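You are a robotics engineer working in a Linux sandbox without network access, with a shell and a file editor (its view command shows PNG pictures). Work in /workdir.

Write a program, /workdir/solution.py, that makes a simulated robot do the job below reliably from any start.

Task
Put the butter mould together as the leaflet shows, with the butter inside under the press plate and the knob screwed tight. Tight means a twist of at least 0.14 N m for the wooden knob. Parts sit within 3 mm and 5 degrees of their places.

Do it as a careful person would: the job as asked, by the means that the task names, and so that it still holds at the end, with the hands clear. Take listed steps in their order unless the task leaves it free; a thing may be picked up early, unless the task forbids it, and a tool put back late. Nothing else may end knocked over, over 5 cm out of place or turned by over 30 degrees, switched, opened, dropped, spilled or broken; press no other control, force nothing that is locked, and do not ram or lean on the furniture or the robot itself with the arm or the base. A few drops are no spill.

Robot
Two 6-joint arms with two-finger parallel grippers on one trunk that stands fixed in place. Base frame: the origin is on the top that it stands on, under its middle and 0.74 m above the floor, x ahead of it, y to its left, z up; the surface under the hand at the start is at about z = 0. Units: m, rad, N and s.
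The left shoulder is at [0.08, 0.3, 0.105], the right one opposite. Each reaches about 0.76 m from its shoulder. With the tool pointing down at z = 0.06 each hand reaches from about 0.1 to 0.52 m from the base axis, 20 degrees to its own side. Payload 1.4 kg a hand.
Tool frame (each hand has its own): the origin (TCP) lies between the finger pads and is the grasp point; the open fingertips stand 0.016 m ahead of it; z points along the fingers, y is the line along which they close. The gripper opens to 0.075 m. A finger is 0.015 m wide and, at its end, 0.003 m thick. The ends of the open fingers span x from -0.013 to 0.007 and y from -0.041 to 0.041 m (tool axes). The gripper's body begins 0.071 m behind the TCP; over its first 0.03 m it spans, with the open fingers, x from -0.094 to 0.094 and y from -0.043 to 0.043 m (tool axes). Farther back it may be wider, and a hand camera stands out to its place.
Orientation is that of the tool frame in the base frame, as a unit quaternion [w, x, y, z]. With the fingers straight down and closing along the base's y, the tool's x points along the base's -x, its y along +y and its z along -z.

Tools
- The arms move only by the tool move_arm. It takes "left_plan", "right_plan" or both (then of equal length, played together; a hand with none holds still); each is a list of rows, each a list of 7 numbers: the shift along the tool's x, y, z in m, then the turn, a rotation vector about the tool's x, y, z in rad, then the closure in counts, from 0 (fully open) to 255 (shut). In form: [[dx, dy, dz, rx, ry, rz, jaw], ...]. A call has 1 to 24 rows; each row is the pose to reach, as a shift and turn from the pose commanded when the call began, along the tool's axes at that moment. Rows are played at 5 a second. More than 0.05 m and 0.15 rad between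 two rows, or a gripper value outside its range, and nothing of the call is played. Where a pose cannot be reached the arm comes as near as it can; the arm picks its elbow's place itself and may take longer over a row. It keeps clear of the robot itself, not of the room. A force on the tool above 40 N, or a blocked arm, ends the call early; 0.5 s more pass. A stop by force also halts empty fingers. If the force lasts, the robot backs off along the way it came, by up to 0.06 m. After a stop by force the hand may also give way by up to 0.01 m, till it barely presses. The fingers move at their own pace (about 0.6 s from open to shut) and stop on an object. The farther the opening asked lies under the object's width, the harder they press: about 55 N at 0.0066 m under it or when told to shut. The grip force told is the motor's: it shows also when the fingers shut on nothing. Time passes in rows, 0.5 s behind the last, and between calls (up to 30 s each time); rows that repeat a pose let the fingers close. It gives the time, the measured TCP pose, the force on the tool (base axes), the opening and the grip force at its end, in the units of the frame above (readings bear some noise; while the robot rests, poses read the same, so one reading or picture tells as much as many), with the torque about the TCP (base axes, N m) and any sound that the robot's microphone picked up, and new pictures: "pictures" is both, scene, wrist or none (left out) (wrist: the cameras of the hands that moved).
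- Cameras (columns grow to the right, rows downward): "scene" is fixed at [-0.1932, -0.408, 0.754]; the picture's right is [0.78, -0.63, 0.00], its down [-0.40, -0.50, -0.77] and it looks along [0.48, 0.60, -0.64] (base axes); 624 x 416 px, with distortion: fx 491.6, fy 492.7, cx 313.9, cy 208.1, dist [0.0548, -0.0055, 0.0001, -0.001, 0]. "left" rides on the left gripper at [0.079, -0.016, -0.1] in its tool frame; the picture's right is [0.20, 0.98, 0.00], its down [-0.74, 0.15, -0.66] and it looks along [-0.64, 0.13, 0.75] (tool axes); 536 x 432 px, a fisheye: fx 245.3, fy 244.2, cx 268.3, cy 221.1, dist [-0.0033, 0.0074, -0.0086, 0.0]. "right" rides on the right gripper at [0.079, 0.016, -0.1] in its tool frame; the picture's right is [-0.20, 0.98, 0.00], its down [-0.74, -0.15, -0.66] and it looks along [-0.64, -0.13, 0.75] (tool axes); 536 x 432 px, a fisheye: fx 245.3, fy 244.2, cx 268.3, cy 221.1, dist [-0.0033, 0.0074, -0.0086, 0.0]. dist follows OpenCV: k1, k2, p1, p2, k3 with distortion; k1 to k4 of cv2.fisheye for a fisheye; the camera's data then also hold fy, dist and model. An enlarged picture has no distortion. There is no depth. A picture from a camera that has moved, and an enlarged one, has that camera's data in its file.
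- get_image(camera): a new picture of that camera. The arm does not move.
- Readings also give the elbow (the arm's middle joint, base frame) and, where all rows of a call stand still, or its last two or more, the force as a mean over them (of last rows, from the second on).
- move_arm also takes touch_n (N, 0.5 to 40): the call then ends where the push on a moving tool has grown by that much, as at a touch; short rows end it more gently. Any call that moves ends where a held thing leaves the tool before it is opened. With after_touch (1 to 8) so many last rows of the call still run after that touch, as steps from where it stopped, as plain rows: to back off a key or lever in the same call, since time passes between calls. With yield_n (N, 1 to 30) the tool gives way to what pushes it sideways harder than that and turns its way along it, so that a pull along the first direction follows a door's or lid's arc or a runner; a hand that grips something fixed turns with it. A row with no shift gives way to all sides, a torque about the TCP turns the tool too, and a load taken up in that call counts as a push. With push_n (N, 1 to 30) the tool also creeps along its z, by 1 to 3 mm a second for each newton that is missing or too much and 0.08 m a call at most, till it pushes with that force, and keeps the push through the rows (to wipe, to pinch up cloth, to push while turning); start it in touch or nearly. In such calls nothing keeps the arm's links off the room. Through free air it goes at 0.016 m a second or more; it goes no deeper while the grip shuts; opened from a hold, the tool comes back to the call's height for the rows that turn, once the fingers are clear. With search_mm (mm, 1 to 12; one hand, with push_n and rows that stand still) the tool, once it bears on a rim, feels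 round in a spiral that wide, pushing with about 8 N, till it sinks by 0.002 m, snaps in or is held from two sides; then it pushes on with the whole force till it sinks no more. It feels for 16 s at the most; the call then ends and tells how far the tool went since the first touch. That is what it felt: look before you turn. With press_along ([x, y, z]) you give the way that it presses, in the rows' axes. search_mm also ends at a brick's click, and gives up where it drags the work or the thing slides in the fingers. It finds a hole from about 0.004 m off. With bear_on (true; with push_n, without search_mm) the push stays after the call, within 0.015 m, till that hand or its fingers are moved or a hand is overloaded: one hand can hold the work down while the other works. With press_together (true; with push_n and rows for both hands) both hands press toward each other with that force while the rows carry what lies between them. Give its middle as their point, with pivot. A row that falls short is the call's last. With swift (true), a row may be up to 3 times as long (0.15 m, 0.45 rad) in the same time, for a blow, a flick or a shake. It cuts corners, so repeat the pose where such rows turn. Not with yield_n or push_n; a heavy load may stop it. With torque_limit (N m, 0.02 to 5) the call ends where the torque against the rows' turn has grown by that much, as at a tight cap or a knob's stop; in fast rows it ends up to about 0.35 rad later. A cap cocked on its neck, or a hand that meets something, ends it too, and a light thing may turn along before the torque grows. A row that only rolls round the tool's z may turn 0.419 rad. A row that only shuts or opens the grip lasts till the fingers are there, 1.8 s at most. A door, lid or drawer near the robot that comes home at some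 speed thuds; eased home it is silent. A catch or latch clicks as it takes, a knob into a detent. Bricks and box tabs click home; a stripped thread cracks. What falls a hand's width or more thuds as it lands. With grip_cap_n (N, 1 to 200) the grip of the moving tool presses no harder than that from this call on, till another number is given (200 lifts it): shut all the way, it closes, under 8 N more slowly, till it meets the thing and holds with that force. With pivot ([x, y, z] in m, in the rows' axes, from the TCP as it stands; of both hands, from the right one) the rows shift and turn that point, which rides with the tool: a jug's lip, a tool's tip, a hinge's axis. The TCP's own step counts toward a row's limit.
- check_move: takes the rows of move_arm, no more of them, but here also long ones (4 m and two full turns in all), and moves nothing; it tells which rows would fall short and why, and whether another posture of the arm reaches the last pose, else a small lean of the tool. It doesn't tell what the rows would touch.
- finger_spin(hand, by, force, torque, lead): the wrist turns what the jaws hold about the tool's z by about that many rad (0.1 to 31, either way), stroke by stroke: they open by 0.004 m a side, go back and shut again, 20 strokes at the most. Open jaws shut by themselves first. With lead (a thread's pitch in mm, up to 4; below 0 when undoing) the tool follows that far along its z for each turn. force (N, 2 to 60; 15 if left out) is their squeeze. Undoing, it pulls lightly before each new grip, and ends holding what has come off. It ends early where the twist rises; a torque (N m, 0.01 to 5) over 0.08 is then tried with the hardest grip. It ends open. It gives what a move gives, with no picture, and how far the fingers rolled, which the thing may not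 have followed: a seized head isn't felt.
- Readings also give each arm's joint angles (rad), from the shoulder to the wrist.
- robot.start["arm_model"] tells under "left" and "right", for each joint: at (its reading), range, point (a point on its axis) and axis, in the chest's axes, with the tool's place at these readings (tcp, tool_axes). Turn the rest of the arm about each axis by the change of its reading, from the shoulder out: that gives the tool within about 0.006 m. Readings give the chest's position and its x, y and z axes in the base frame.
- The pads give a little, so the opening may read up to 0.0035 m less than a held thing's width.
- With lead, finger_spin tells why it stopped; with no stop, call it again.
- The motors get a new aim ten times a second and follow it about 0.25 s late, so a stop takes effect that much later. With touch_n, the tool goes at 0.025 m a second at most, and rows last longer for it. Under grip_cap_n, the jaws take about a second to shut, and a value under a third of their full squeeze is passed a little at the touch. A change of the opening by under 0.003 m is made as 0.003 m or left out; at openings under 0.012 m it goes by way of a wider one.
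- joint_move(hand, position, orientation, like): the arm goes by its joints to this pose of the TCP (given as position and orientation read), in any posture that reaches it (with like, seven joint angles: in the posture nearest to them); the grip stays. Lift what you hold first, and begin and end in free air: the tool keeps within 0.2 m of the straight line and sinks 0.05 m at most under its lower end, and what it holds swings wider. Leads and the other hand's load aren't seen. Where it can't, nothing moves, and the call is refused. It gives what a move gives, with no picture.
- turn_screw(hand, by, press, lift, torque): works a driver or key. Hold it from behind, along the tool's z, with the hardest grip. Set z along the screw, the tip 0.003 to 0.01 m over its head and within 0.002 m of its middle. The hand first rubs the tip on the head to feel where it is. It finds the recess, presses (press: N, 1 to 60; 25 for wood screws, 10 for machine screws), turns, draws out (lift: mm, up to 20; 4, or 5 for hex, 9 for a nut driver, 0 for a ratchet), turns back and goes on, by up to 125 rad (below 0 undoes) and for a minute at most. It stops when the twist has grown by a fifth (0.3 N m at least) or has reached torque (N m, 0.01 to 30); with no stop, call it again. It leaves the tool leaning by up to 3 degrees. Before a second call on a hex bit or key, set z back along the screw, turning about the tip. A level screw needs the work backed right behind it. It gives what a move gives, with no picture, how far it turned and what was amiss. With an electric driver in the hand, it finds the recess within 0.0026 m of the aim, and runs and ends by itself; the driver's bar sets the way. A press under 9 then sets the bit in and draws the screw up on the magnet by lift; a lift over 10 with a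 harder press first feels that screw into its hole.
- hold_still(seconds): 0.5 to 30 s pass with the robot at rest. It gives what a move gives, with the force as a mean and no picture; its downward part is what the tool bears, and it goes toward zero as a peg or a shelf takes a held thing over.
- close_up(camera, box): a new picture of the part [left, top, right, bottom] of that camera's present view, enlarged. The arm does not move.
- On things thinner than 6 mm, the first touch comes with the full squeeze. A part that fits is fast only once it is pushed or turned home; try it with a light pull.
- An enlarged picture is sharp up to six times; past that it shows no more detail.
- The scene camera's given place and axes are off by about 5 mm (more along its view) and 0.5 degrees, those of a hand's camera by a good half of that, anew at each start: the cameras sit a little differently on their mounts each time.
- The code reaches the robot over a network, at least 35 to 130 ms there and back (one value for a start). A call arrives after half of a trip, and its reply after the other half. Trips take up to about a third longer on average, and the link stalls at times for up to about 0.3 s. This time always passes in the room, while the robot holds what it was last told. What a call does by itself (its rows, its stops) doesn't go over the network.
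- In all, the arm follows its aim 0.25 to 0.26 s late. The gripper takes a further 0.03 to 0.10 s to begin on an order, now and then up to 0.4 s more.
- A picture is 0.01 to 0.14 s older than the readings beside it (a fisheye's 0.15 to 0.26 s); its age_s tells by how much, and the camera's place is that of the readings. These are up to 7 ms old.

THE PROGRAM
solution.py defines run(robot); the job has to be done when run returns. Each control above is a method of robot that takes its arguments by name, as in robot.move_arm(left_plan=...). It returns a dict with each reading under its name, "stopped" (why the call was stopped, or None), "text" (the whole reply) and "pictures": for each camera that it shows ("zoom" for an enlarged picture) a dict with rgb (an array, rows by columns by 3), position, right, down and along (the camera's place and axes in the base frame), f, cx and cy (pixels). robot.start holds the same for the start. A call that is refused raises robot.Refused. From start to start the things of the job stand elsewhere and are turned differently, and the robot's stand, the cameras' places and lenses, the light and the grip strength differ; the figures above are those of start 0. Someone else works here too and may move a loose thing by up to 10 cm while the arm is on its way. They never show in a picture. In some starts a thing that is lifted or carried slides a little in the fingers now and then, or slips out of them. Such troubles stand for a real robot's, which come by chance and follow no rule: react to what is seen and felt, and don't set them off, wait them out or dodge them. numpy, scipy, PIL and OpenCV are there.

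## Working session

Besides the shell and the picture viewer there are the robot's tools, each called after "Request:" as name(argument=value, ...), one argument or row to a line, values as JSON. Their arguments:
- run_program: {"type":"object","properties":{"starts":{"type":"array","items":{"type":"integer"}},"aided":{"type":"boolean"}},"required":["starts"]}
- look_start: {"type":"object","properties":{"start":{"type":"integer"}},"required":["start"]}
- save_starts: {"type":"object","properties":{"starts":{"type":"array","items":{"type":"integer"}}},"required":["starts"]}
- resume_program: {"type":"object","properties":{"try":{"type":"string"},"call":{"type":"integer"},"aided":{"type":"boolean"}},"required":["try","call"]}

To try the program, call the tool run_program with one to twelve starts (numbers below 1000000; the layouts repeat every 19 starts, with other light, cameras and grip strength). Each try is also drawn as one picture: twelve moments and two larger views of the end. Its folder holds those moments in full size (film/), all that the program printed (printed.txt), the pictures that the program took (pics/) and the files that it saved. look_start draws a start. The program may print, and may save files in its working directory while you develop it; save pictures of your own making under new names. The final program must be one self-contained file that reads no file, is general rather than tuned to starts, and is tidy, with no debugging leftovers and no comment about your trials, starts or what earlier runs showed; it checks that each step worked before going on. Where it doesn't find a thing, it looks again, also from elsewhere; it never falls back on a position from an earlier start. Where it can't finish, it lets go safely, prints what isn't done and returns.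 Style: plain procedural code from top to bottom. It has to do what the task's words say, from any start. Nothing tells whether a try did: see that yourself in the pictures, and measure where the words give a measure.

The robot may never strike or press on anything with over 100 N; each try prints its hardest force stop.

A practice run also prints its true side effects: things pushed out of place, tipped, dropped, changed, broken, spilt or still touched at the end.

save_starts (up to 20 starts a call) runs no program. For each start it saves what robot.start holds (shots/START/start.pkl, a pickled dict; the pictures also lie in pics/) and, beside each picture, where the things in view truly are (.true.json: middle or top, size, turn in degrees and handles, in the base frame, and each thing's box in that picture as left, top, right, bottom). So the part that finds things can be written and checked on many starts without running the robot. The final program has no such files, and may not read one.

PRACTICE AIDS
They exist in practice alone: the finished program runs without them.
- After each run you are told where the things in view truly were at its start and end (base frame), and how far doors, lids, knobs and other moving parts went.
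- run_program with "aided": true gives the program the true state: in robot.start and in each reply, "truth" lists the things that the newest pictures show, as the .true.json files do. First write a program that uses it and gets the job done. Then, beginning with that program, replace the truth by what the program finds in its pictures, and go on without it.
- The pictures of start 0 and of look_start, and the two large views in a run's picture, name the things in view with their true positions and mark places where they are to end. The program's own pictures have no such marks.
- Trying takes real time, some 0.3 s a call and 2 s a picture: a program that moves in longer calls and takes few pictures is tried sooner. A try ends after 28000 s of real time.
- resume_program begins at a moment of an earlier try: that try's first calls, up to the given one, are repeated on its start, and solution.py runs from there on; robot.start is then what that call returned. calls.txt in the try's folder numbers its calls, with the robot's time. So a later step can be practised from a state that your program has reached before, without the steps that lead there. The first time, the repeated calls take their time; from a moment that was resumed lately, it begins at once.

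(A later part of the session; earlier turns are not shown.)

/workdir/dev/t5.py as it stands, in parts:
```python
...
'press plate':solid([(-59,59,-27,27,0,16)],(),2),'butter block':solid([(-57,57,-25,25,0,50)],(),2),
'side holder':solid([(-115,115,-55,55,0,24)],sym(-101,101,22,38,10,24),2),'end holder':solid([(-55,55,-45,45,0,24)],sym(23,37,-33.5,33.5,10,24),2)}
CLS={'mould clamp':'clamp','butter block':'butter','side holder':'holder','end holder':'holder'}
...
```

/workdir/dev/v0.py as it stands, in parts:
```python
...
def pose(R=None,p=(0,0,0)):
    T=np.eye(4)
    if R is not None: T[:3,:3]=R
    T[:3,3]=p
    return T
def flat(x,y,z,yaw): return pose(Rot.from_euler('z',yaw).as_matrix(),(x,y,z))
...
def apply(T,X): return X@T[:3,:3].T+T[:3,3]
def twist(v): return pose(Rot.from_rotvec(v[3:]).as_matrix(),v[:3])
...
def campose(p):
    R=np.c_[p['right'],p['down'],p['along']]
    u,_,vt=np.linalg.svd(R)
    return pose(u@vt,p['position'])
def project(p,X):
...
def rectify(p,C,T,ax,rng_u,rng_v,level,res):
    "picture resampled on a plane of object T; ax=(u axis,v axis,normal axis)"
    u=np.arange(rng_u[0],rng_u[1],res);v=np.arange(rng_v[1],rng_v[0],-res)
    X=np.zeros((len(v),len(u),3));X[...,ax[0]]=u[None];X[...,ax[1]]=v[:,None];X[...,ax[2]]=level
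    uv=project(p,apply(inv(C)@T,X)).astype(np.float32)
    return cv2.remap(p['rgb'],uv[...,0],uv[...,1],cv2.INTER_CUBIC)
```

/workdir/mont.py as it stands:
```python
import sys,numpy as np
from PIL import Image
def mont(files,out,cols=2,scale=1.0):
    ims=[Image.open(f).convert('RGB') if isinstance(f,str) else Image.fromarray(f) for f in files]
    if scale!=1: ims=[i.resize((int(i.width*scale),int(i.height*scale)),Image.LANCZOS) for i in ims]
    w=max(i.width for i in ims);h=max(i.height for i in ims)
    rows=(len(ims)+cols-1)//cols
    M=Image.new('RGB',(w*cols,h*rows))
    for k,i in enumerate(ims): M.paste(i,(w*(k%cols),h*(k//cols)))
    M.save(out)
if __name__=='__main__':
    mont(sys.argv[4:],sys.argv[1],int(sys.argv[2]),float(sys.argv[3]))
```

View /workdir/pics/a.png

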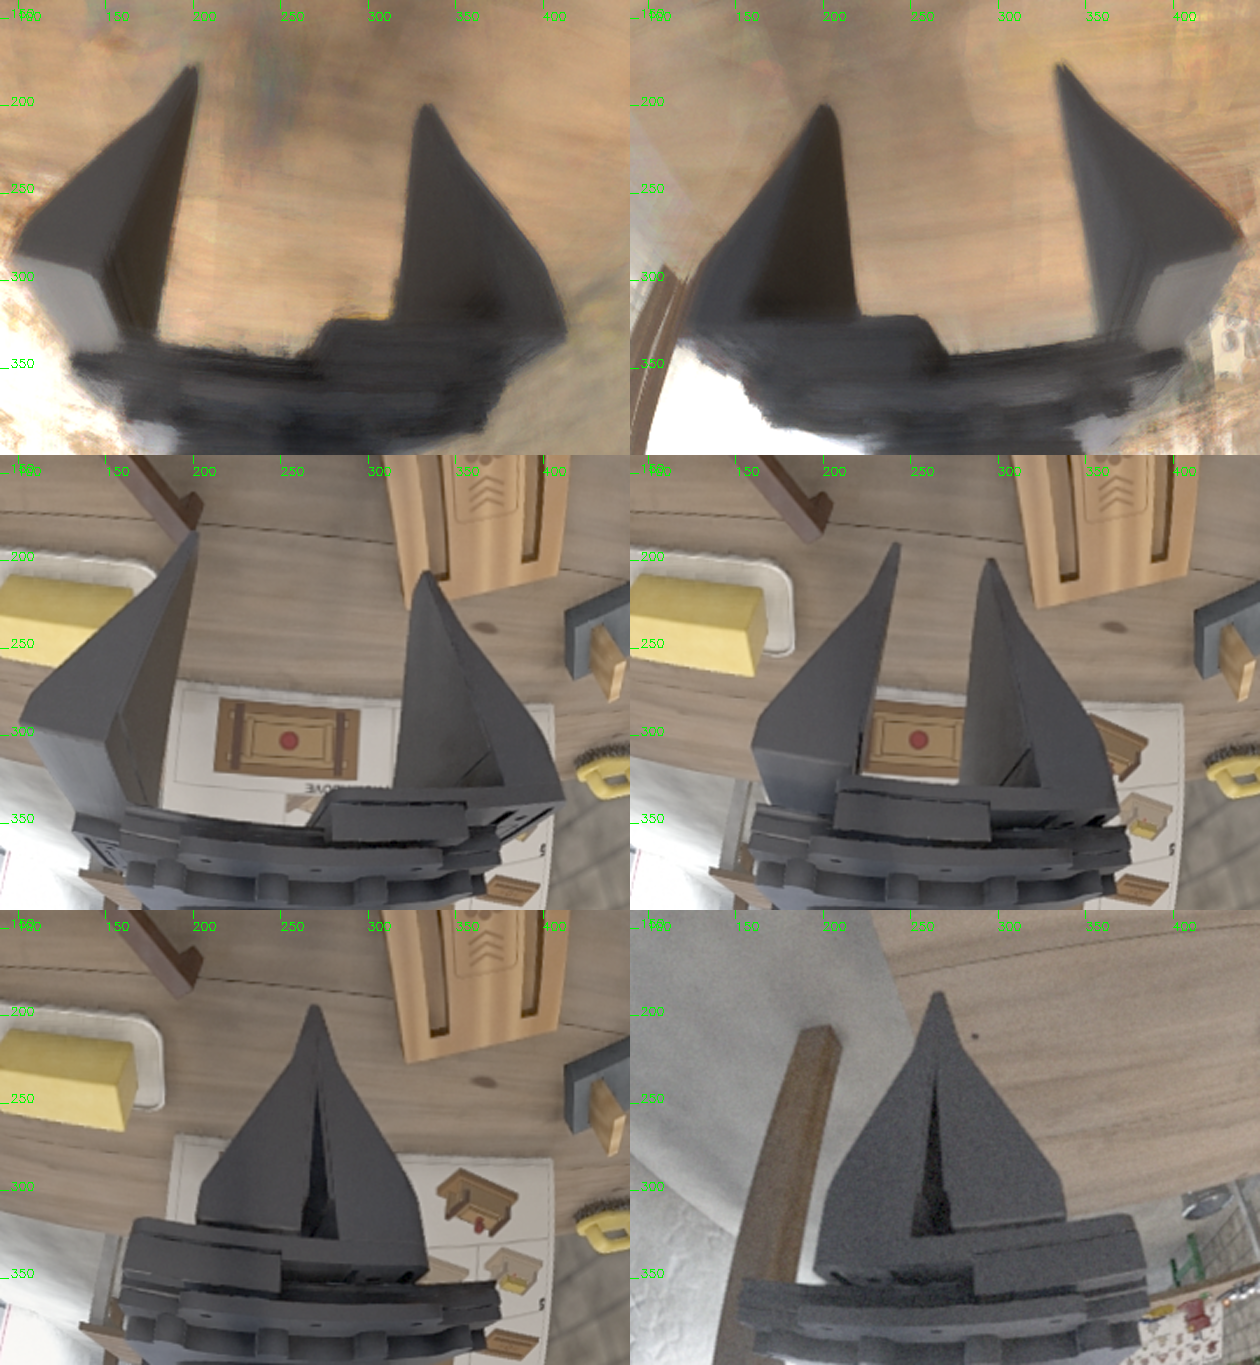

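```bash
cd /workdir/dev; cat > t7.py <<'E'
from v2 import *
import sys,glob; sys.path.append('..')
from mont import mont
from scipy.optimize import least_squares
np.set_printoptions(suppress=True,linewidth=170,precision=2)
start,L=pickle.load(open(sorted(glob.glob('../runs/*_start5/log.pkl'))[-1],'rb'))
def mount(s,h):
    am=s['arm_model'][h];u,_,vt=np.linalg.svd(np.array(am['tool_axes']).T)
    q=s[h+'_orientation'];return inv(pose(Rot.from_quat(q[1:]+q[:1]).as_matrix(),s[h+'_position']))@campose(s['pictures'][h])
S=[pickle.load(open(f'../shots/{i}/start.pkl','rb')) for i in range(38)]
MM={}
for h in('left','right'):
    v=np.array([log(mount(s,h)) for s in S]);print(h,v.mean(0)*1e3,v.std(0)*1e3);MM[h]=twist(v.mean(0))
    print(set((s['pictures'][h]['f'],s['pictures'][h]['cx'],s['pictures'][h]['cy']) for s in S))
def tip(im,uv):
    g=im.astype(np.float32).max(2);u0,v0=np.round(uv).astype(int);k=4
    w=cv2.resize(g[v0-22:v0+26,u0-24:u0+24],None,fx=k,fy=k,interpolation=cv2.INTER_CUBIC)
    lo,hi=np.percentile(w,3),np.median(w[:25*k])
    if hi<1.6*lo or w[:12*k].min()<(lo+hi)/2: return None
    n,lab=cv2.connectedComponents((w<(lo+hi)/2).astype(np.uint8));b=np.bincount(lab[-1]);b[0]=0
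    y,x=np.nonzero(lab==b.argmax());top=y.min()
    return np.array([(x[y<top+2*k].mean()+.5)/k-.5+u0-24,(top+.5)/k-.5+v0-22])
for h in MM:
    p=S[0]['pictures'][h];Mi=inv(MM[h]);tips=np.array([[0,-.039,.016],[0,.039,.016]]);pred=project(p,apply(Mi,tips));o=[]
    for s in S:
        t=[tip(s['pictures'][h]['rgb'],u) for u in pred]
        o.append([x if x is not None else [np.nan]*2 for x in t])
    o=np.array(o);print(h,pred.ravel(),np.nanmean(o,0).ravel(),np.nanstd(o,0).ravel(),(~np.isnan(o[...,0])).sum(0))
    ok=~np.isnan(o).any((1,2));X=[]
    for t in o[ok]:
        r=least_squares(lambda x:(project(p,apply(Mi,tips+x))-t).ravel(),np.zeros(3));X.append(np.r_[r.x*1e3,np.abs(r.fun).max()])
    print(len(X),np.median(X,0),np.mean(X,0),np.std(X,0))
p=start['pictures']['left'];Mi=inv(MM['left']);W=np.array([.0751,.0281,0])/2
for n,s,uv in [('tipA',-1,[(201,185),(243,191),(268,195)]),('kneeA',-1,[(108,278),(166,288),(207,296)]),('outA',-1,[(101,292),(160,307),(203,320)]),('inA',-1,[(150,303),(217,315),(263,323)]),('tipB',1,[(334,207),(296,200),(271,195)]),('kneeB',1,[(400,303),(359,297),(320,290)]),('outB',1,[(413,337),(371,338),(335,343)]),('inB',1,[(377,330),(325,330),(283,330)]),('rackB',1,[(278,333),(213,329),(167,322)])]:
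    r=least_squares(lambda x:(project(p,apply(Mi,x+W[:,None]*[0,s,0]))-uv).ravel(),np.zeros(3));print(n,r.x*1e3,np.abs(r.fun).max().round(1))
# knob
prof=np.array([(13,0),(13,1),(9,13),(9,14),(16,19),(16,33),(12,38)])/1e3
ims=[]
for e in [e for e in L if e[0]=='near' and e[1]['name']=='wooden knob']:
    z=e[3];C=campose(z);im=z['rgb'].astype(np.float32);m=(im[...,0]>1.7*im[...,1]).astype(np.uint8);c=max(cv2.findContours(m,0,1)[0],key=len)[:,0].astype(float)
    a=np.linspace(0,2*np.pi,90)
    def sil(x,pr):
        T=inv(C)@flat(*e[1]['centre'][:2],0,0)@twist(np.r_[x[:5],0]);zz=np.arange(0,.03801,.0005);r=np.interp(zz,pr[:,1],pr[:,0])
        return T,project(z,apply(T,np.stack([r[:,None]*np.cos(a),r[:,None]*np.sin(a),zz[:,None]+0*a],-1)))
    def res(x):
        U=sil(x,prof)[1];return np.r_[np.min([[-cv2.pointPolygonTest(u.astype(np.float32),tuple(q),True) for q in c[::8]] for u in U[[0,2,14,26,38,52,66,71,76]]],0),x[3:]*20]
    x=least_squares(lambda x:sil(np.r_[x,0,0,0],prof)[1].reshape(-1,2).mean(0)-c.mean(0),np.zeros(2)).x
    r=least_squares(res,np.r_[x,0,0,0],diff_step=None,x_scale=[.001]*3+[.02]*2,jac=lambda x:np.array([(res(x+d)-res(x-d))/2/d.sum() for d in np.diag([1e-4]*3+[2e-3]*2)]).T);print(r.x*1e3,np.abs(r.fun).mean())
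    T=sil(r.x,prof)[0];eye=inv(T)[:3,3];yaw=np.arctan2(eye[1],eye[0])
    im=cv2.resize(z['rgb'],None,fx=2,fy=2)
    for rr,zz in prof:
        for u in project(z,apply(T,np.c_[rr*np.cos(a),rr*np.sin(a),zz+0*a])): cv2.circle(im,tuple((u*2+.5).round().astype(int)),1,(0,255,0),-1)
    ims.append(im[270:870,280:760])
    ims.append(rectify(z,C,C@T@flat(0,0,0,yaw),(1,2,0),(-.024,.024),(-.01,.05),0,1e-4))
mont(ims[:2]+ims[2:3],'../pics/a.png',3,.8)
E
python3 t7.py
```

```text
left [  78.67  -16.24 -100.18 -599.85 -487.94 1304.03] [0.48 0.44 0.17 1.33 1.15 1.06]
{(245.3, 268.3, 221.1)}
right [  78.68   16.46 -100.41 -514.89 -633.15 1690.02] [0.5  0.46 0.22 1.07 1.45 0.96]
{(245.3, 268.3, 221.1)}
left [201.17 183.24 331.01 205.08] [200.06 176.79 334.41 198.16] [4.2  2.65 3.85 1.86] [18 23]
8 [ 6.4   0.09 -2.29  0.38] [ 6.59  0.13 -2.12  0.41] [1.16 2.21 2.42 0.19]
right [205.42 204.92 335.03 183.02] [201.34 198.34 335.3  176.03] [3.36 2.32 3.02 2.39] [24 25]
20 [ 6.08  0.31 -1.65  0.13] [ 5.72 -0.05 -1.33  0.16] [2.13 1.77 2.76 0.14]
tipA [ 2.21 -0.55 11.34] 0.4
kneeA [  4.73 -22.43 -57.58] 1.8
outA [  4.86 -22.47 -65.5 ] 3.5
inA [  5.64  -3.24 -64.89] 1.8
tipB [ 3.22  0.99 10.14] 0.5
kneeB [  9.13  17.68 -54.47] 5.2
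outB [  3.07  23.62 -70.34] 2.3
inB [  4.02   4.62 -66.52] 2.0
rackB [  0.51 -33.84 -67.38] 2.9
[ -6.24  -3.52   4.55 -21.5   43.58] 1.1385675134828188
[-12.97   2.44   9.29 199.89 303.84] 4.406935543205001
```

View /workdir/pics/a.png

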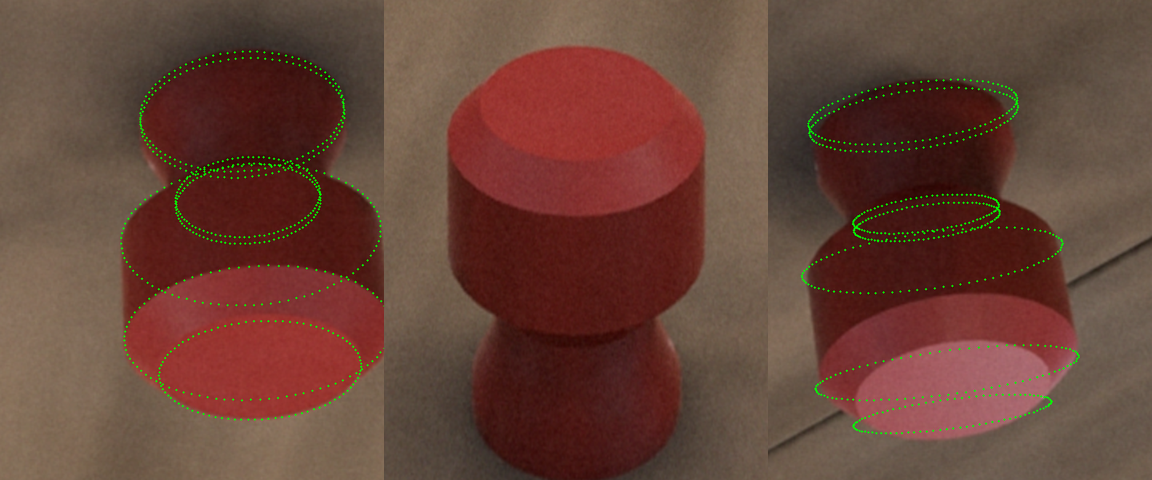

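```bash
mkdir -p /workdir/src && cd /workdir/src
cat > a_shapes.py <<'E'
"""Puts the butter mould together: sides, ends, clamps, butter, press plate, knob.

Every part has an edge model that is fitted to the hand cameras' pictures.  A first
look round finds the parts and calibrates both arms.  Each part is then picked up,
lined up with its place by sight, felt home, and checked before the next one.
Poses are 4 x 4 matrices in the base frame, in metres; shapes are given in millimetres.
"""
import itertools

import cv2
import numpy as np
from scipy.optimize import least_squares
from scipy.spatial import ConvexHull
from scipy.spatial.transform import Rotation

MM = 1e-3
DEG = np.pi / 180
HANDS = ('left', 'right')
RANDOM = np.random.default_rng(0)


class Trouble(Exception):
    """A step did not work out; the text says why."""


# ---------------------------------------------------------------- poses

def pose(rotation=np.eye(3), position=(0, 0, 0)):
    T = np.eye(4)
    T[:3, :3] = rotation
    T[:3, 3] = position
    return T


def shift(x=0.0, y=0.0, z=0.0):
    return pose(position=(x, y, z))


def turn(axis, angle):
    """Rotation(s) about the x, y or z axis (0, 1, 2)."""
    T = np.tile(np.eye(4), np.shape(angle) + (1, 1))
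    i, j = (axis + 1) % 3, (axis + 2) % 3
    T[..., i, i] = T[..., j, j] = np.cos(angle)
    T[..., j, i] = np.sin(angle)
    T[..., i, j] = -np.sin(angle)
    return T


def flat(x, y, z, yaw):
    """Upright pose(s) at a place, turned by yaw."""
    x, y, z, yaw = np.broadcast_arrays(x, y, z, yaw)
    T = turn(2, yaw)
    T[..., :3, 3] = np.stack([x, y, z], -1)
    return T


def inv(T):
    return np.linalg.inv(T)


def moved(T, points):
    return points @ np.swapaxes(T[..., :3, :3], -1, -2) + (T[:3, 3] if T.ndim == 2 else T[..., None, :3, 3])


def from_step(step):
    """Pose from a shift and a rotation vector."""
    return pose(Rotation.from_rotvec(step[3:]).as_matrix(), step[:3])


def to_step(T):
    return np.r_[T[:3, 3], Rotation.from_matrix(T[:3, :3]).as_rotvec()]


def about(point, T):
    """The motion T carried out about a point instead of the origin."""
    return shift(*point) @ T @ shift(*-np.asarray(point))


def unit(v):
    return v / (np.linalg.norm(v, axis=-1, keepdims=True) + 1e-12)


def yaw_of(T):
    return np.arctan2(T[1, 0] - T[0, 1], T[0, 0] + T[1, 1])


def lean_of(T):
    return np.arccos(np.clip(T[2, 2], -1, 1))


# ---------------------------------------------------------------- shapes
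# A shape holds samples of its edges (point, direction, the normals of the two faces
# that meet there, length, colour) and the convex pieces that it is made of.

# Mean and spread of each material: log brightness, log red/green, log green/blue,
# all taken against the table top's own.
COLOURS = {
    'table': ((-0.1, 0.0, 0.0), (0.4, 0.03, 0.04)),
    'wood': ((0.0, 0.11, 0.2), (0.5, 0.06, 0.07)),
    'walnut': ((-0.6, 0.17, 0.02), (0.4, 0.08, 0.06)),
    'red': ((-0.5, 0.8, 0.0), (0.5, 0.25, 0.15)),
    'yellow': ((0.4, -0.08, 0.45), (0.35, 0.06, 0.18)),
    'slate': ((-0.5, -0.38, -0.33), (0.4, 0.09, 0.09)),
    'white': ((0.5, -0.14, -0.15), (0.35, 0.05, 0.07)),
    'black': ((-1.0, -0.18, -0.22), (0.5, 0.06, 0.08)),
}
COLOUR = {name: i for i, name in enumerate(COLOURS)}
EDGE_KEYS = ('point', 'along', 'face1', 'face2', 'length', 'smooth', 'colour')


def make_shape(edges, pieces):
    shape = {key: np.array(values) for key, values in zip(EDGE_KEYS, zip(*edges))}
    shape['pieces'] = pieces
    return with_planes(shape)


def with_planes(shape):
    planes = [np.unique(ConvexHull(piece).equations.round(7), axis=0) for piece in shape['pieces']]
    shape['planes'] = np.vstack(planes)
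    shape['first'] = np.cumsum([0] + [len(p) for p in planes[:-1]])
    shape['corners'] = np.vstack(shape['pieces'])
    return shape


def box_corners(box):
    return np.array(list(itertools.product(*np.reshape(box, (3, 2))))) * MM


def mirrored(x0, x1, y0, y1, z0, z1):
    """A box with its mirror images in x and y."""
    return list({(*sorted((a * x0, a * x1)), *sorted((b * y0, b * y1)), z0, z1)
                 for a in (1, -1) for b in (1, -1)})


def joined_boxes(boxes, colour):
    """The shape that some boxes (x0, x1, y0, y1, z0, z1) make together."""
    spans = np.reshape(boxes, (-1, 3, 2)).astype(float)
    grid = [np.unique(spans[:, axis]) for axis in range(3)]
    cells = np.stack(np.meshgrid(*[(g[1:] + g[:-1]) / 2 for g in grid], indexing='ij'), -1)[..., None, :]
    full = np.pad(((cells > spans[..., 0]) & (cells < spans[..., 1])).all(-1).any(-1), 1)
    edges = []
    for a in range(3):
        b, c = (a + 1) % 3, (a + 2) % 3
        for j, k in itertools.product(range(len(grid[b])), range(len(grid[c]))):
            round_line = full.transpose(a, b, c)[1:-1, j:j + 2, k:k + 2].reshape(-1, 4)
            i = 0
            for filled, run in itertools.groupby(map(tuple, round_line)):
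                n = len(list(run))
                begin, end = grid[a][i] + 0.7, grid[a][i + n] - 0.7
                i += n
                if sum(filled) in (1, 3):
                    out = np.array(filled, float) @ [[1, 1], [1, -1], [-1, 1], [-1, -1]]
                    count = max(1, round((end - begin) / 1.5))
                    for s in begin + (np.arange(count) + 0.5) * (end - begin) / count:
                        point = np.roll([s, grid[b][j], grid[c][k]], a) * MM
                        edges.append((point, np.eye(3)[a], np.eye(3)[b] * out[0], np.eye(3)[c] * out[1],
                                      (end - begin) / count * MM, False, COLOUR[colour]))
    return make_shape(edges, [box_corners(box) for box in boxes])


def turned(profile, rims, colour):
    """A shape of revolution about z from its (radius, height) profile; rims lists its sharp corners."""
    profile = np.array([(0, profile[0][1]), *profile, (0, profile[-1][1])]) * MM
    slopes = unit(np.diff(profile, axis=0))
    normals = [np.array([dz, 0, -dr]) for dr, dz in slopes]
    step = 6 * DEG
    edges = []
    for i in rims:
        radius, z = profile[i + 1]
        for R in turn(2, np.arange(60) * step)[:, :3, :3]:
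            edges.append((R @ [radius, 0, z], R[:, 1], R @ normals[i], R @ normals[i + 1],
                          radius * step, False, COLOUR[colour]))
    pieces = []
    half = turn(2, step / 2)[:3, :3]
    for i in range(1, len(profile) - 2):
        length = np.linalg.norm(profile[i + 1] - profile[i])
        count = max(1, round(length / (2 * MM)))
        for R in turn(2, np.arange(60) * step)[:, :3, :3]:
            for s in (np.arange(count) + 0.5) / count:
                radius, z = profile[i] + s * (profile[i + 1] - profile[i])
                edges.append((R @ [radius, 0, z], R @ [slopes[i, 0], 0, slopes[i, 1]], R @ half @ normals[i],
                              R @ half.T @ normals[i], length / count, True, COLOUR[colour]))
        pieces.append(np.array([R @ [radius, 0, z] for radius, z in profile[i:i + 2]
                                for R in turn(2, np.arange(12) * 30 * DEG)[:, :3, :3]]))
    return make_shape(edges, pieces)


def combined(members):
    """One rigid shape from (shape, pose) pairs."""
    shape = {key: np.concatenate([s[key] for s, _ in members]) for key in ('length', 'smooth', 'colour')}
    shape['point'] = np.vstack([moved(T, s['point']) for s, T in members])
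    for key in ('along', 'face1', 'face2'):
        shape[key] = np.vstack([s[key] @ T[:3, :3].T for s, T in members])
    shape['pieces'] = [moved(T, piece) for s, T in members for piece in s['pieces']]
    return with_planes(shape)


def slotted_board(x, y, z, floor, slot_x, slot_y0, slot_y1, colour):
    """A board with two slots along x."""
    return joined_boxes([(-x, x, -y, y, 0, floor), (-x, x, -slot_y0, slot_y0, 0, z)]
                        + mirrored(-x, x, slot_y1, y, 0, z) + mirrored(slot_x, x, -y, y, 0, z), colour)


# Each part's origin is the middle of its foot; x runs along it, the fingers close along y.
# A side has its grooves on the +y face.
SHAPES = {
    'base': slotted_board(120, 62, 22, 12, 100.4, 27.6, 42.4, 'wood'),
    'side holder': slotted_board(115, 55, 24, 10, 101, 22.1, 37.9, 'slate'),
    'end holder': slotted_board(45, 55, 24, 10, 33.6, 22.8, 37.2, 'slate'),
    'side': joined_boxes([(-100, 100, -7, 2, 0, 64), (-77.6, 77.6, -7, 2, 0, 70), (-59.6, 59.6, -7, 7, 0, 70)]
                         + mirrored(72.6, 100, -7, 7, 0, 64) + mirrored(72.6, 77.6, -7, 7, 0, 70)
                         + mirrored(93.2, 100, -7, 7, 0, 70), 'wood'),
    'end': joined_boxes([(-32.5, 32.5, -6, 6, 0, 60)], 'wood'),
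    'clamp': joined_boxes([(-55, 55, -7, 7, 25, 40)] + mirrored(43, 55, -7, 7, 0, 40), 'walnut'),
    'butter': joined_boxes([(-57, 57, -25, 25, 0, 50)], 'yellow'),
    'plate': combined([(joined_boxes([(-59, 59, -27, 27, 0, 18)], 'wood'), np.eye(4)),
                       (turned([(4, 18), (4, 32)], (0, 1), 'yellow'), np.eye(4))]),
    'knob': turned([(13, 0), (12.5, 6), (9, 14), (16, 20), (16, 33), (12, 38)], (0, 3, 4, 5), 'red'),
}


def hand_shape(width):
    """Fingers, gripper body, wrist and camera in the tool frame, for an opening."""
    finger = np.array([(x, y, z) for xs, ys, z in (((-7, 6), (0, 3), 16), ((-15, 7), (0, 5.5), -4),
                                                   ((-62, 9), (0, 23), -54), ((-75, 9), (0, 24), -70))
                       for x in xs for y in ys]) * MM + (0, width / 2, 0)
    pieces = [finger, finger * (1, -1, 1), box_corners((-85, 9, -48, 48, -100, -64)),
              box_corners((-80, -8, -36, 36, -230, -100)), box_corners((-10, 96, -30, 30, -140, -104))]
    return with_planes({'pieces': pieces})


def hidden_by(shape, points, eye):
    """Which points (in the shape's frame) the shape hides from the eye."""
    normals, offsets = shape['planes'][:, :3], shape['planes'][:, 3]
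    height = points @ normals.T + offsets
    rate = (eye @ normals.T + offsets) - height
    rate[np.abs(rate) < 1e-12] = 1e-12
    t = -height / rate
    enter = np.maximum.reduceat(np.where(rate < 0, t, 0), shape['first'], axis=1)
    leave = np.minimum.reduceat(np.where(rate > 0, t, 1), shape['first'], axis=1)
    return (np.maximum(enter, 0) < np.minimum(leave, 1)).any(1)


def gap_to(shape, points):
    """Roughly how far each point (in the shape's frame) lies outside the shape."""
    height = points @ shape['planes'][:, :3].T + shape['planes'][:, 3]
    return np.maximum.reduceat(height, shape['first'], axis=-1).min(-1)
E
cat > b_vision.py <<'E'


# ---------------------------------------------------------------- pictures
# A view holds the pictures taken from one place (the whole one first, then enlarged
# ones), the camera's pose, and the shapes with poses that may hide things from it.

def camera_pose(picture):
    u, _, vt = np.linalg.svd(np.c_[picture['right'], picture['down'], picture['along']])
    return pose(u @ vt, picture['position'])


def project(picture, points):
    """Pixels of points given in the camera's frame."""
    x, y, z = points[..., 0], points[..., 1], points[..., 2]
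    if picture.get('model') == 'fisheye':
        radius = np.hypot(x, y) + 1e-12
        angle = np.arctan2(radius, z)
        scale = angle * np.polyval([*picture['dist'][::-1], 1], angle ** 2) / radius
        x, y = x * scale, y * scale
    else:
        x, y = x / np.maximum(z, 1e-3), y / np.maximum(z, 1e-3)
        if picture.get('model'):
            k1, k2, p1, p2, k3 = picture['dist']
            r2 = np.minimum(x * x + y * y, 2)
            scale = 1 + r2 * (k1 + r2 * (k2 + r2 * k3))
            x, y = x * scale + 2 * p1 * x * y + p2 * (r2 + 2 * x * x), y * scale + 2 * p2 * x * y + p1 * (r2 + 2 * y * y)
    return np.stack([picture['f'] * x + picture['cx'], picture.get('fy', picture['f']) * y + picture['cy']], -1)


def in_picture(picture, pixels, margin=3):
    rows, columns = picture['rgb'].shape[:2]
    u, v = pixels[..., 0], pixels[..., 1]
    inside = (u > margin) & (v > margin) & (u < columns - 1 - margin) & (v < rows - 1 - margin)
    if picture.get('model') == 'fisheye':
        inside &= np.hypot(u - picture['cx'], v - picture['cy']) < columns / 2 - 6 - margin
    return inside


def sample(image, pixels):
    pixels = pixels.astype(np.float32)
    return cv2.remap(image, pixels[..., 0], pixels[..., 1], cv2.INTER_LINEAR, borderMode=cv2.BORDER_REPLICATE)


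def tints(picture):
    """Log brightness and the two log colour ratios of each pixel."""
    if 'tints' not in picture:
        light = np.log(cv2.GaussianBlur(picture['rgb'].astype(np.float32), (0, 0), 0.8) + 4)
        picture['tints'] = np.dstack([light.mean(2), light[..., 0] - light[..., 1], light[..., 1] - light[..., 2]])
    return picture['tints']


def table_tint(views):
    """The commonest warm tint on the work top, as these views of one camera show it."""
    spots = np.stack(np.meshgrid(np.arange(0.08, 0.58, 0.01), np.arange(-0.55, 0.7, 0.01), [0]), -1).reshape(-1, 3)
    seen = []
    for view in views:
        picture = view['pictures'][0]
        pixels = project(picture, moved(inv(view['camera']), spots))
        seen.append(sample(tints(picture), pixels[None, in_picture(picture, pixels)])[0])
    seen = np.vstack(seen)
    seen = seen[(seen[:, 1] > 0.04) & (seen[:, 0] > 3.3)]
    bins = np.arange(0, 0.6, 0.01)
    counts = cv2.GaussianBlur(np.histogram2d(seen[:, 1], seen[:, 2], [bins, bins])[0], (0, 0), 2)
    mode = bins[list(np.unravel_index(counts.argmax(), counts.shape))] + 0.005
    return np.median(seen[(np.abs(seen[:, 1:] - mode) < 0.04).all(1)], 0)


def materials(view, picture):
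    """For each pixel, how likely each of the materials is."""
    if 'materials' not in picture:
        tint = tints(picture) - np.float32(view['table'])
        odds = np.array([(1 + cv2.transform(((tint - np.float32(mean)) / np.float32(spread)) ** 2, np.ones((1, 3))) / 8)
                         ** np.float32(-5.5) / np.float32(np.prod(spread)) for mean, spread in COLOURS.values()])
        picture['materials'] = odds / (odds.sum(0) + np.float32(1e-3))
    return picture['materials']


def material_at(maps, colour, pixels):
    u = np.clip(pixels[..., 0] + 0.5, 0, maps.shape[2] - 1).astype(int)
    v = np.clip(pixels[..., 1] + 0.5, 0, maps.shape[1] - 1).astype(int)
    return maps[colour, v, u]


def unhidden(view, points, others):
    """Which points (in the base frame) neither the hand nor the other things hide."""
    free = np.ones(len(points), bool)
    for shape, T in list(others) + view['screens']:
        back = inv(T)
        free[free] = ~hidden_by(shape, moved(back, points[free]), moved(back, view['camera'][:3, 3]))
    return free


# ---------------------------------------------------------------- fitting shapes to pictures

def edge_marks(view, pictures, shape, T, others, reach):
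    """Looks across each visible edge of the shape, in the sharpest picture that shows it.

    Gives, for each sample, how a small step of the shape moves it across its edge (in
    pixels), and the offsets and strengths of the picture's edges within reach pixels.
    """
    in_camera = inv(view['camera']) @ T
    to_eye = inv(in_camera)[:3, 3] - shape['point']
    front1, front2 = (to_eye * shape['face1']).sum(1) > 0, (to_eye * shape['face2']).sum(1) > 0
    index = np.nonzero(np.where(shape['smooth'], front1 != front2, front1 | front2))[0]
    points = moved(in_camera, shape['point'][index])
    ahead = points + 1e-4 * shape['along'][index] @ in_camera[:3, :3].T
    best, scale = np.full(len(index), -1), np.zeros(len(index))
    for k, picture in enumerate(pictures):
        pixels = project(picture, points)
        stretch = np.linalg.norm(project(picture, ahead) - pixels, axis=1) / 1e-4
        better = in_picture(picture, pixels) & (points[:, 2] > 0.01) & (stretch > scale)
        best[better], scale[better] = k, stretch[better]
    run = np.cumsum(scale * shape['length'][index])
    spacing = max(4.0, run[-1] / 900)
    keep = (best >= 0) & (np.diff(run // spacing, prepend=0) > 0)
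    outward = shape['face1'][index] + shape['face2'][index]
    keep[keep] = unhidden(view, moved(T, shape['point'][index] + 1e-4 * outward)[keep], [(shape, T), *others])
    marks = []
    for k, picture in enumerate(pictures):
        mine = keep & (best == k)
        if not mine.any():
            continue
        i = index[mine]
        pixels = project(picture, points[mine])
        slope = np.stack([project(picture, points[mine] + 1e-5 * axis) - pixels for axis in in_camera[:3, :3].T], -1) / 1e-5
        tangent = unit(np.einsum('nij,nj->ni', slope, shape['along'][i]))
        normal = np.c_[-tangent[:, 1], tangent[:, 0]]
        normal *= np.where(np.einsum('ni,nij,nj->n', normal, slope, outward[mine]) < 0, -1, 1)[:, None]
        across = np.einsum('ni,nij->nj', normal, slope)
        offsets = np.arange(-reach - 4, reach + 4.1, 0.5)
        line = pixels[:, None] + offsets[:, None] * normal[:, None]
        if 'light' not in picture:
            picture['light'] = np.log(cv2.GaussianBlur(picture['rgb'].astype(np.float32), (0, 0), 0.6) + 12)
        light = sum(sample(picture['light'], line + s * tangent[:, None]) for s in (-2.2, -0.7, 0.7, 2.2)) / 4
        change = np.linalg.norm(light[:, 9:-7] - light[:, 7:-9], axis=-1)
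        before, middle, after = change[:, :-2], change[:, 1:-1], change[:, 2:]
        floor = 0.035 ** 2 + (4 * np.percentile(change, 25)) ** 2
        own = material_at(materials(view, picture), shape['colour'][i][:, None], line)
        sums = np.cumsum(own, axis=1)
        inside, outside = (sums[:, 7:-11] - sums[:, 1:-17]) / 6, (sums[:, 16:-2] - sums[:, 10:-8]) / 6
        outline = (front1 != front2)[i][:, None]
        strength = middle ** 2 / (middle ** 2 + floor) * (middle >= before) * (middle > after)
        weight = strength * np.where(outline, 0.15 + 0.35 * inside + 0.5 * inside * (1 - outside), 0.15 + 0.35 * inside)
        place = offsets[9:-9] + 0.25 * (before - after) / np.minimum(before - 2 * middle + after, -1e-9)
        top = np.argsort(-weight, axis=1)[:, :5]
        marks.append((np.c_[across, np.cross(shape['point'][i], across)],
                      *(np.take_along_axis(a, top, 1) for a in (place, weight, strength * (0.3 + 0.7 * inside)))))
    return [np.vstack(part) for part in zip(*marks)]


def settle(marks, steps, prior, origin, blurs):
    """Draws each trial step toward the nearest edges; gives the steps, their scores and information."""
    across, place, weight, _ = marks
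    for blur in blurs:
        miss = place - (steps @ across.T)[..., None]
        match = weight * np.exp(-0.5 * (miss / blur) ** 2)
        share = match / (match.sum(-1, keepdims=True) + 0.12)
        noise = 2 * max(blur, 0.8) ** 2
        information = (across.T * share.sum(-1)[:, None]) @ across / noise
        pull = (share * miss).sum(-1) @ across / noise + (origin - steps) @ prior
        steps = steps + np.linalg.solve(information + prior, pull[..., None])[..., 0]
    scores = match.max(-1).sum(-1) - 0.5 * ((steps - origin) @ prior * (steps - origin)).sum(-1)
    return steps, scores, information


def fit(view, shape, guess, spread, others=(), search=True):
    """Fits a shape's pose to a view.

    spread is how far the guess may be off: three shifts and three turns along the shape's
    own axes.  Gives the pose, the share of its edges that the pictures bear out, the
    number of edge samples and the information that they give.
    """
    prior = np.diag(np.asarray(spread, float) ** -2)
    T = guess
    whole = view['pictures'][:1]
    rounds = [(whole, 18, 2.5), (whole, 7, 1.2)] if search else []
    rounds += [(whole, 3, 0)] + [(view['pictures'], 5, 0)] * (1 + (len(view['pictures']) > 1))
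    for pictures, reach, blur in rounds:
        marks = edge_marks(view, pictures, shape, T, others, reach)
        if not marks or len(marks[0]) < 15:
            return {'pose': guess, 'match': 0.0, 'count': 0}
        across, place, weight, strength = marks
        origin = to_step(inv(T) @ guess)
        steps = np.zeros((1, 6))
        if blur:
            width = np.linalg.cholesky(inv(prior + across.T @ across / len(across) / (0.45 * reach) ** 2))
            steps = np.r_[steps, RANDOM.normal(size=(700, 6)) @ width.T * RANDOM.uniform(0.2, 1, (700, 1))]
            miss = np.float32(place[::2]) - np.float32(steps @ across[::2].T)[..., None]
            scores = (np.float32(weight[::2]) / (1 + (miss / np.float32(blur)) ** 2)).max(-1).sum(-1)
            steps = steps[np.r_[0, np.argsort(-scores)[:15]]]
        blurs = [b for b in (3, 2.5, 2, 1.6) if b <= 1.4 * blur] + [1.4, 1.2, 1, 0.9, 0.8, 0.8]
        steps, scores, information = settle(marks, steps, prior, origin, blurs)
        best = scores.argmax()
        T = T @ from_step(steps[best])
    miss = place - (across @ steps[best])[:, None]
    match = (strength * np.exp(-0.5 * (miss / 1.2) ** 2)).max(1).mean()
    return {'pose': T, 'match': match, 'count': len(across), 'information': information[best]}


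def outline_maps(view):
    """Blurred materials of the view's whole picture, and where the hand leaves it clear."""
    if 'maps' not in view:
        picture = view['pictures'][0]
        clear = in_picture(picture, np.stack(np.indices(picture['rgb'].shape[:2])[::-1], -1)).astype(np.uint8)
        for shape, T in view['screens']:
            for piece in shape['pieces'][:3]:
                points = moved(inv(view['camera']) @ T, piece)
                mixed = (points[:, None] + np.linspace(0, 1, 5)[:, None, None, None] * (points - points[:, None]))
                cv2.fillConvexPoly(clear, cv2.convexHull(project(picture, mixed).reshape(-1, 2).astype(np.int32)), 0)
        view['maps'] = np.array([cv2.GaussianBlur(m, (0, 0), 1.2) for m in materials(view, picture)] + [clear], np.float32)
    return view['maps']


def outline_scores(views, shape, poses, depth):
    """How well the shape's colour fills its outline, and ends there, at each of the poses."""
    sharp = np.nonzero(~shape['smooth'])[0]
    run = np.cumsum(shape['length'][sharp])
    i = sharp[np.searchsorted(run, (np.arange(130) + 0.5) / 130 * run[-1])]
    point, along, face1, face2, colour = (shape[key][i] for key in ('point', 'along', 'face1', 'face2', 'colour'))
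    gained, seen, most = np.zeros((3, len(poses)))
    for view in views:
        picture, maps = view['pictures'][0], outline_maps(view)
        in_camera = inv(view['camera']) @ poses
        to_eye = inv(in_camera)[:, None, :3, 3] - point
        h, s = np.nonzero(((to_eye * face1).sum(-1) > 0) != ((to_eye * face2).sum(-1) > 0))
        out = np.cross(along[s], unit(to_eye[h, s]))
        length = np.linalg.norm(out, axis=1)
        out = unit(out) * np.sign((out * (face1 + face2)[s]).sum(1))[:, None] * depth
        pair = project(picture, moved(in_camera[h], point[s, None] + out[:, None] * [[-1], [1]]))
        near = np.minimum(1, picture['f'] / 900 / np.linalg.norm(to_eye[h, s], axis=1)) ** 2
        clear = length * material_at(maps, -1, pair).min(1)
        inside, outside = material_at(maps, colour[s, None], pair).T
        paper = material_at(maps, COLOUR['white'], pair[:, 1]) * (colour[s] != COLOUR['yellow'])
        whole = np.bincount(h, length, len(poses)) + 1e-9
        gained += np.bincount(h, near * clear * (inside * (1 - paper) - outside), len(poses)) / whole
        seen += np.bincount(h, near * clear, len(poses)) / whole
        most = np.maximum(most, np.bincount(h, near, len(poses)) / (np.bincount(h, minlength=len(poses)) + 1e-9))
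    return gained / np.maximum(seen, 0.6 * most + 1e-3)


def find(views, shape, rest, area, count=3, period=np.pi, wobble=0.0):
    """The likeliest poses, with scores, of a shape that lies in the pose rest, moved and turned on the table.

    area is (x0, x1, y0, y1); wobble (rad) is how far the cameras may be off level.
    """
    middles = moved(rest, np.array([piece.mean(0) for piece in shape['pieces']]))
    own = np.unique(shape['colour'])
    spots = np.stack(np.meshgrid(np.arange(*area[:2], 0.007), np.arange(*area[2:], 0.007)), -1).reshape(-1, 2)
    yaws = np.arange(0, period, 7.5 * DEG)
    probes = moved(rest, shape['point'][::len(shape['point']) // 14 + 1])
    probes += 0.25 * (middles[np.linalg.norm(probes[:, None] - middles, axis=-1).argmin(1)] - probes)

    def filled(points):
        total, weight = np.zeros((2, len(points)))
        for view in views:
            maps = outline_maps(view)
            pixels = project(view['pictures'][0], moved(inv(view['camera']), points))
            clear = material_at(maps, -1, pixels)
            total += (sum(material_at(maps, c, pixels) for c in own) * clear).sum(1)
            weight += clear.sum(1)
        return total / np.maximum(weight, 0.5 * points.shape[1])

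    top = moved(rest, shape['corners'])[:, 2].max()
    column = np.c_[spots, np.zeros(len(spots))][:, None] + np.linspace(0.1, 0.9, 5)[:, None] * (0, 0, top)
    spots = spots[filled(column) > 0.08]
    if not len(spots):
        return []
    poses = flat(spots[:, :1], spots[:, 1:], 0, yaws).reshape(-1, 4, 4)
    poses = poses[np.argsort(-filled(moved(poses, probes)))[:1500]] @ rest
    scores = outline_scores(views, shape, poses, 0.006)
    found = []
    while len(found) < count and scores.max() > 0.1:
        T = poses[scores.argmax()]
        scores[np.linalg.norm(poses[:, :3, 3] - T[:3, 3], axis=1) < 0.03] = 0
        for size in (1, 0.7, 0.4, 0.2):
            steps = RANDOM.normal(size=(50, 6)) * size * [0.004, 0.004, 0.1 * wobble, wobble, wobble, 0.05]
            tried = np.array([T] + [about(T[:3, 3], from_step(step)) @ T for step in steps])
            score = outline_scores(views, shape, tried, 0.003 + 0.002 * size)
            T = tried[score.argmax()]
        found.append((score.max(), T))
    return sorted(found, key=lambda pair: -pair[0])
E
cat > ../build.py <<'E'
import sys,glob,re
final='--final' in sys.argv
extra=[a for a in sys.argv[1:] if a.endswith('.py')]
src=''.join(open(f).read() for f in sorted(glob.glob('/workdir/src/[a-y]_*.py')))
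if final:
    src=''.join(l for l in src.splitlines(True) if not l.rstrip().endswith('#dbg'))
else:
    src+=open('/workdir/src/z_debug.py').read()
for f in extra: src+='\n\n'+open(f).read()
open('/workdir/dev/sol.py' if '--lib' in sys.argv else '/workdir/solution.py','w').write(src)
E
cat > z_debug.py <<'E'


def overlay(view, items, k=0, scale=1.0):
    pic=view['pictures'][k];im=cv2.resize(pic['rgb'],None,fx=scale,fy=scale,interpolation=cv2.INTER_CUBIC)
    for n,(shape,T) in enumerate(items):
        eye=moved(inv(T),view['camera'][:3,3])-shape['point'];f1=(eye*shape['face1']).sum(1)>0;f2=(eye*shape['face2']).sum(1)>0
        ok=np.where(shape['smooth'],f1!=f2,f1|f2);ok[1::2]&=shape['smooth'][1::2]
        X=moved(T,shape['point']+1e-4*(shape['face1']+shape['face2']))[ok];X=X[unhidden(view,X,items)]
        X=moved(inv(view['camera']),X);X=X[X[:,2]>.01]
        for u,v in (project(pic,X)+.5)*scale-.5:
            if abs(u)<5000 and abs(v)<5000: cv2.circle(im,(int(u*16),int(v*16)),9,[(0,255,0),(0,255,255),(255,0,255)][n%3],-1,cv2.LINE_AA,4)
    return im
E
cd ..; python3 build.py --lib; cd dev; cat > t8.py <<'E'
import time;t0=time.time()
from sol import *
print('import',time.time()-t0)
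import pickle,sys; sys.path.append('..')
from mont import mont
np.set_printoptions(suppress=True,linewidth=170,precision=2)
def rd(r,h):
    q=r[h+'_orientation'];return pose(Rotation.from_quat(q[1:]+q[:1]).as_matrix(),r[h+'_position'])
start,L=pickle.load(open('fit8.pkl','rb'))
V={}
for e in L:
    h=e['hand'];V.setdefault(h,[]).append(dict(pictures=e['pics'][:1],camera=camera_pose(e['pics'][0]),screens=[(hand_shape(.075),rd(e['r'],h))]))
G={'side holder':combined([(SHAPES['side holder'],np.eye(4))]+[(SHAPES['side'],shift(0,y,.01)) for y in(-.03,.03)]),'end holder':combined([(SHAPES['end holder'],np.eye(4))]+[(SHAPES['end'],shift(0,y,.01)) for y in(-.03,.03)])}
TT={t['name'].replace('mould ','').replace('press ','').replace('wooden ','').replace(' block',''):t for t in start['truth']}
ims=[]
for h in V:
    tb=table_tint(V[h]);print(h,tb)
    for v in V[h][:6]:
        v['table']=tb;items=[];o='';t0=time.time()
        for k in ('base','side holder','end holder','butter','plate','knob'):
            sh=G.get(k,SHAPES[k]);x,y=v['camera'][:2,3]
            f=find([v],sh,np.eye(4),(.05,.7,y-.4,y+.4),2,.01 if k=='knob' else np.pi,.04)
            if f and f[0][0]>.4:
                r=fit(v,sh,f[0][1],[.01,.01,.01,.06,.06,.06]);items.append((sh,r['pose']))
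                o+=' | %s %.2f %.2f n%d e%.0f'%(k,f[0][0],r['match'],r['count'],1e3*np.linalg.norm(r['pose'][:2,3]-TT[k]['centre'][:2]))
        print('%.1fs'%(time.time()-t0),o);im=overlay(v,items);im[outline_maps(v)[-1]==0,2]=150;ims.append(im)
mont(ims[:3]+ims[6:9],'../pics/a.png',3,.8)
E
python3 t8.py
```

```text
import 0.710759162902832
left [4.54 0.18 0.22]
1.6s  | base 0.59 0.87 n490 e1 | butter 0.77 0.69 n48 e19
1.3s  | base 0.62 0.85 n300 e12 | butter 0.76 0.71 n59 e23 | plate 0.56 0.45 n99 e425 | knob 0.75 0.80 n17 e7
1.0s  | base 0.53 0.74 n542 e12 | butter 0.67 0.78 n64 e39 | plate 0.43 0.51 n131 e427
1.4s  | base 0.54 0.90 n464 e6 | plate 0.46 0.46 n77 e790 | knob 0.52 0.00 n0 e366
1.0s  | base 0.60 0.84 n548 e11 | butter 0.78 0.65 n60 e34 | plate 0.41 0.22 n100 e643 | knob 0.91 0.74 n40 e23
1.0s  | base 0.51 0.78 n472 e3 | plate 0.56 0.62 n107 e500 | knob 0.86 0.72 n35 e17
right [4.6  0.16 0.19]
1.5s  | base 0.59 0.80 n535 e20 | butter 0.75 0.72 n84 e27 | knob 0.94 0.67 n40 e40
1.2s  | base 0.57 0.80 n430 e15 | plate 0.46 0.44 n130 e433 | knob 0.87 0.60 n44 e32
1.2s  | base 0.46 0.69 n427 e21 | butter 0.67 0.65 n64 e32 | plate 0.56 0.63 n137 e470 | knob 0.74 0.62 n39 e35
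1.1s  | base 0.49 0.68 n514 e14 | butter 0.58 0.68 n54 e41 | plate 0.42 0.40 n128 e468
1.2s  | base 0.59 0.80 n444 e18 | butter 0.59 0.71 n71 e34 | knob 0.93 0.66 n45 e35
1.1s  | base 0.46 0.80 n382 e30 | plate 0.45 0.53 n75 e470
```

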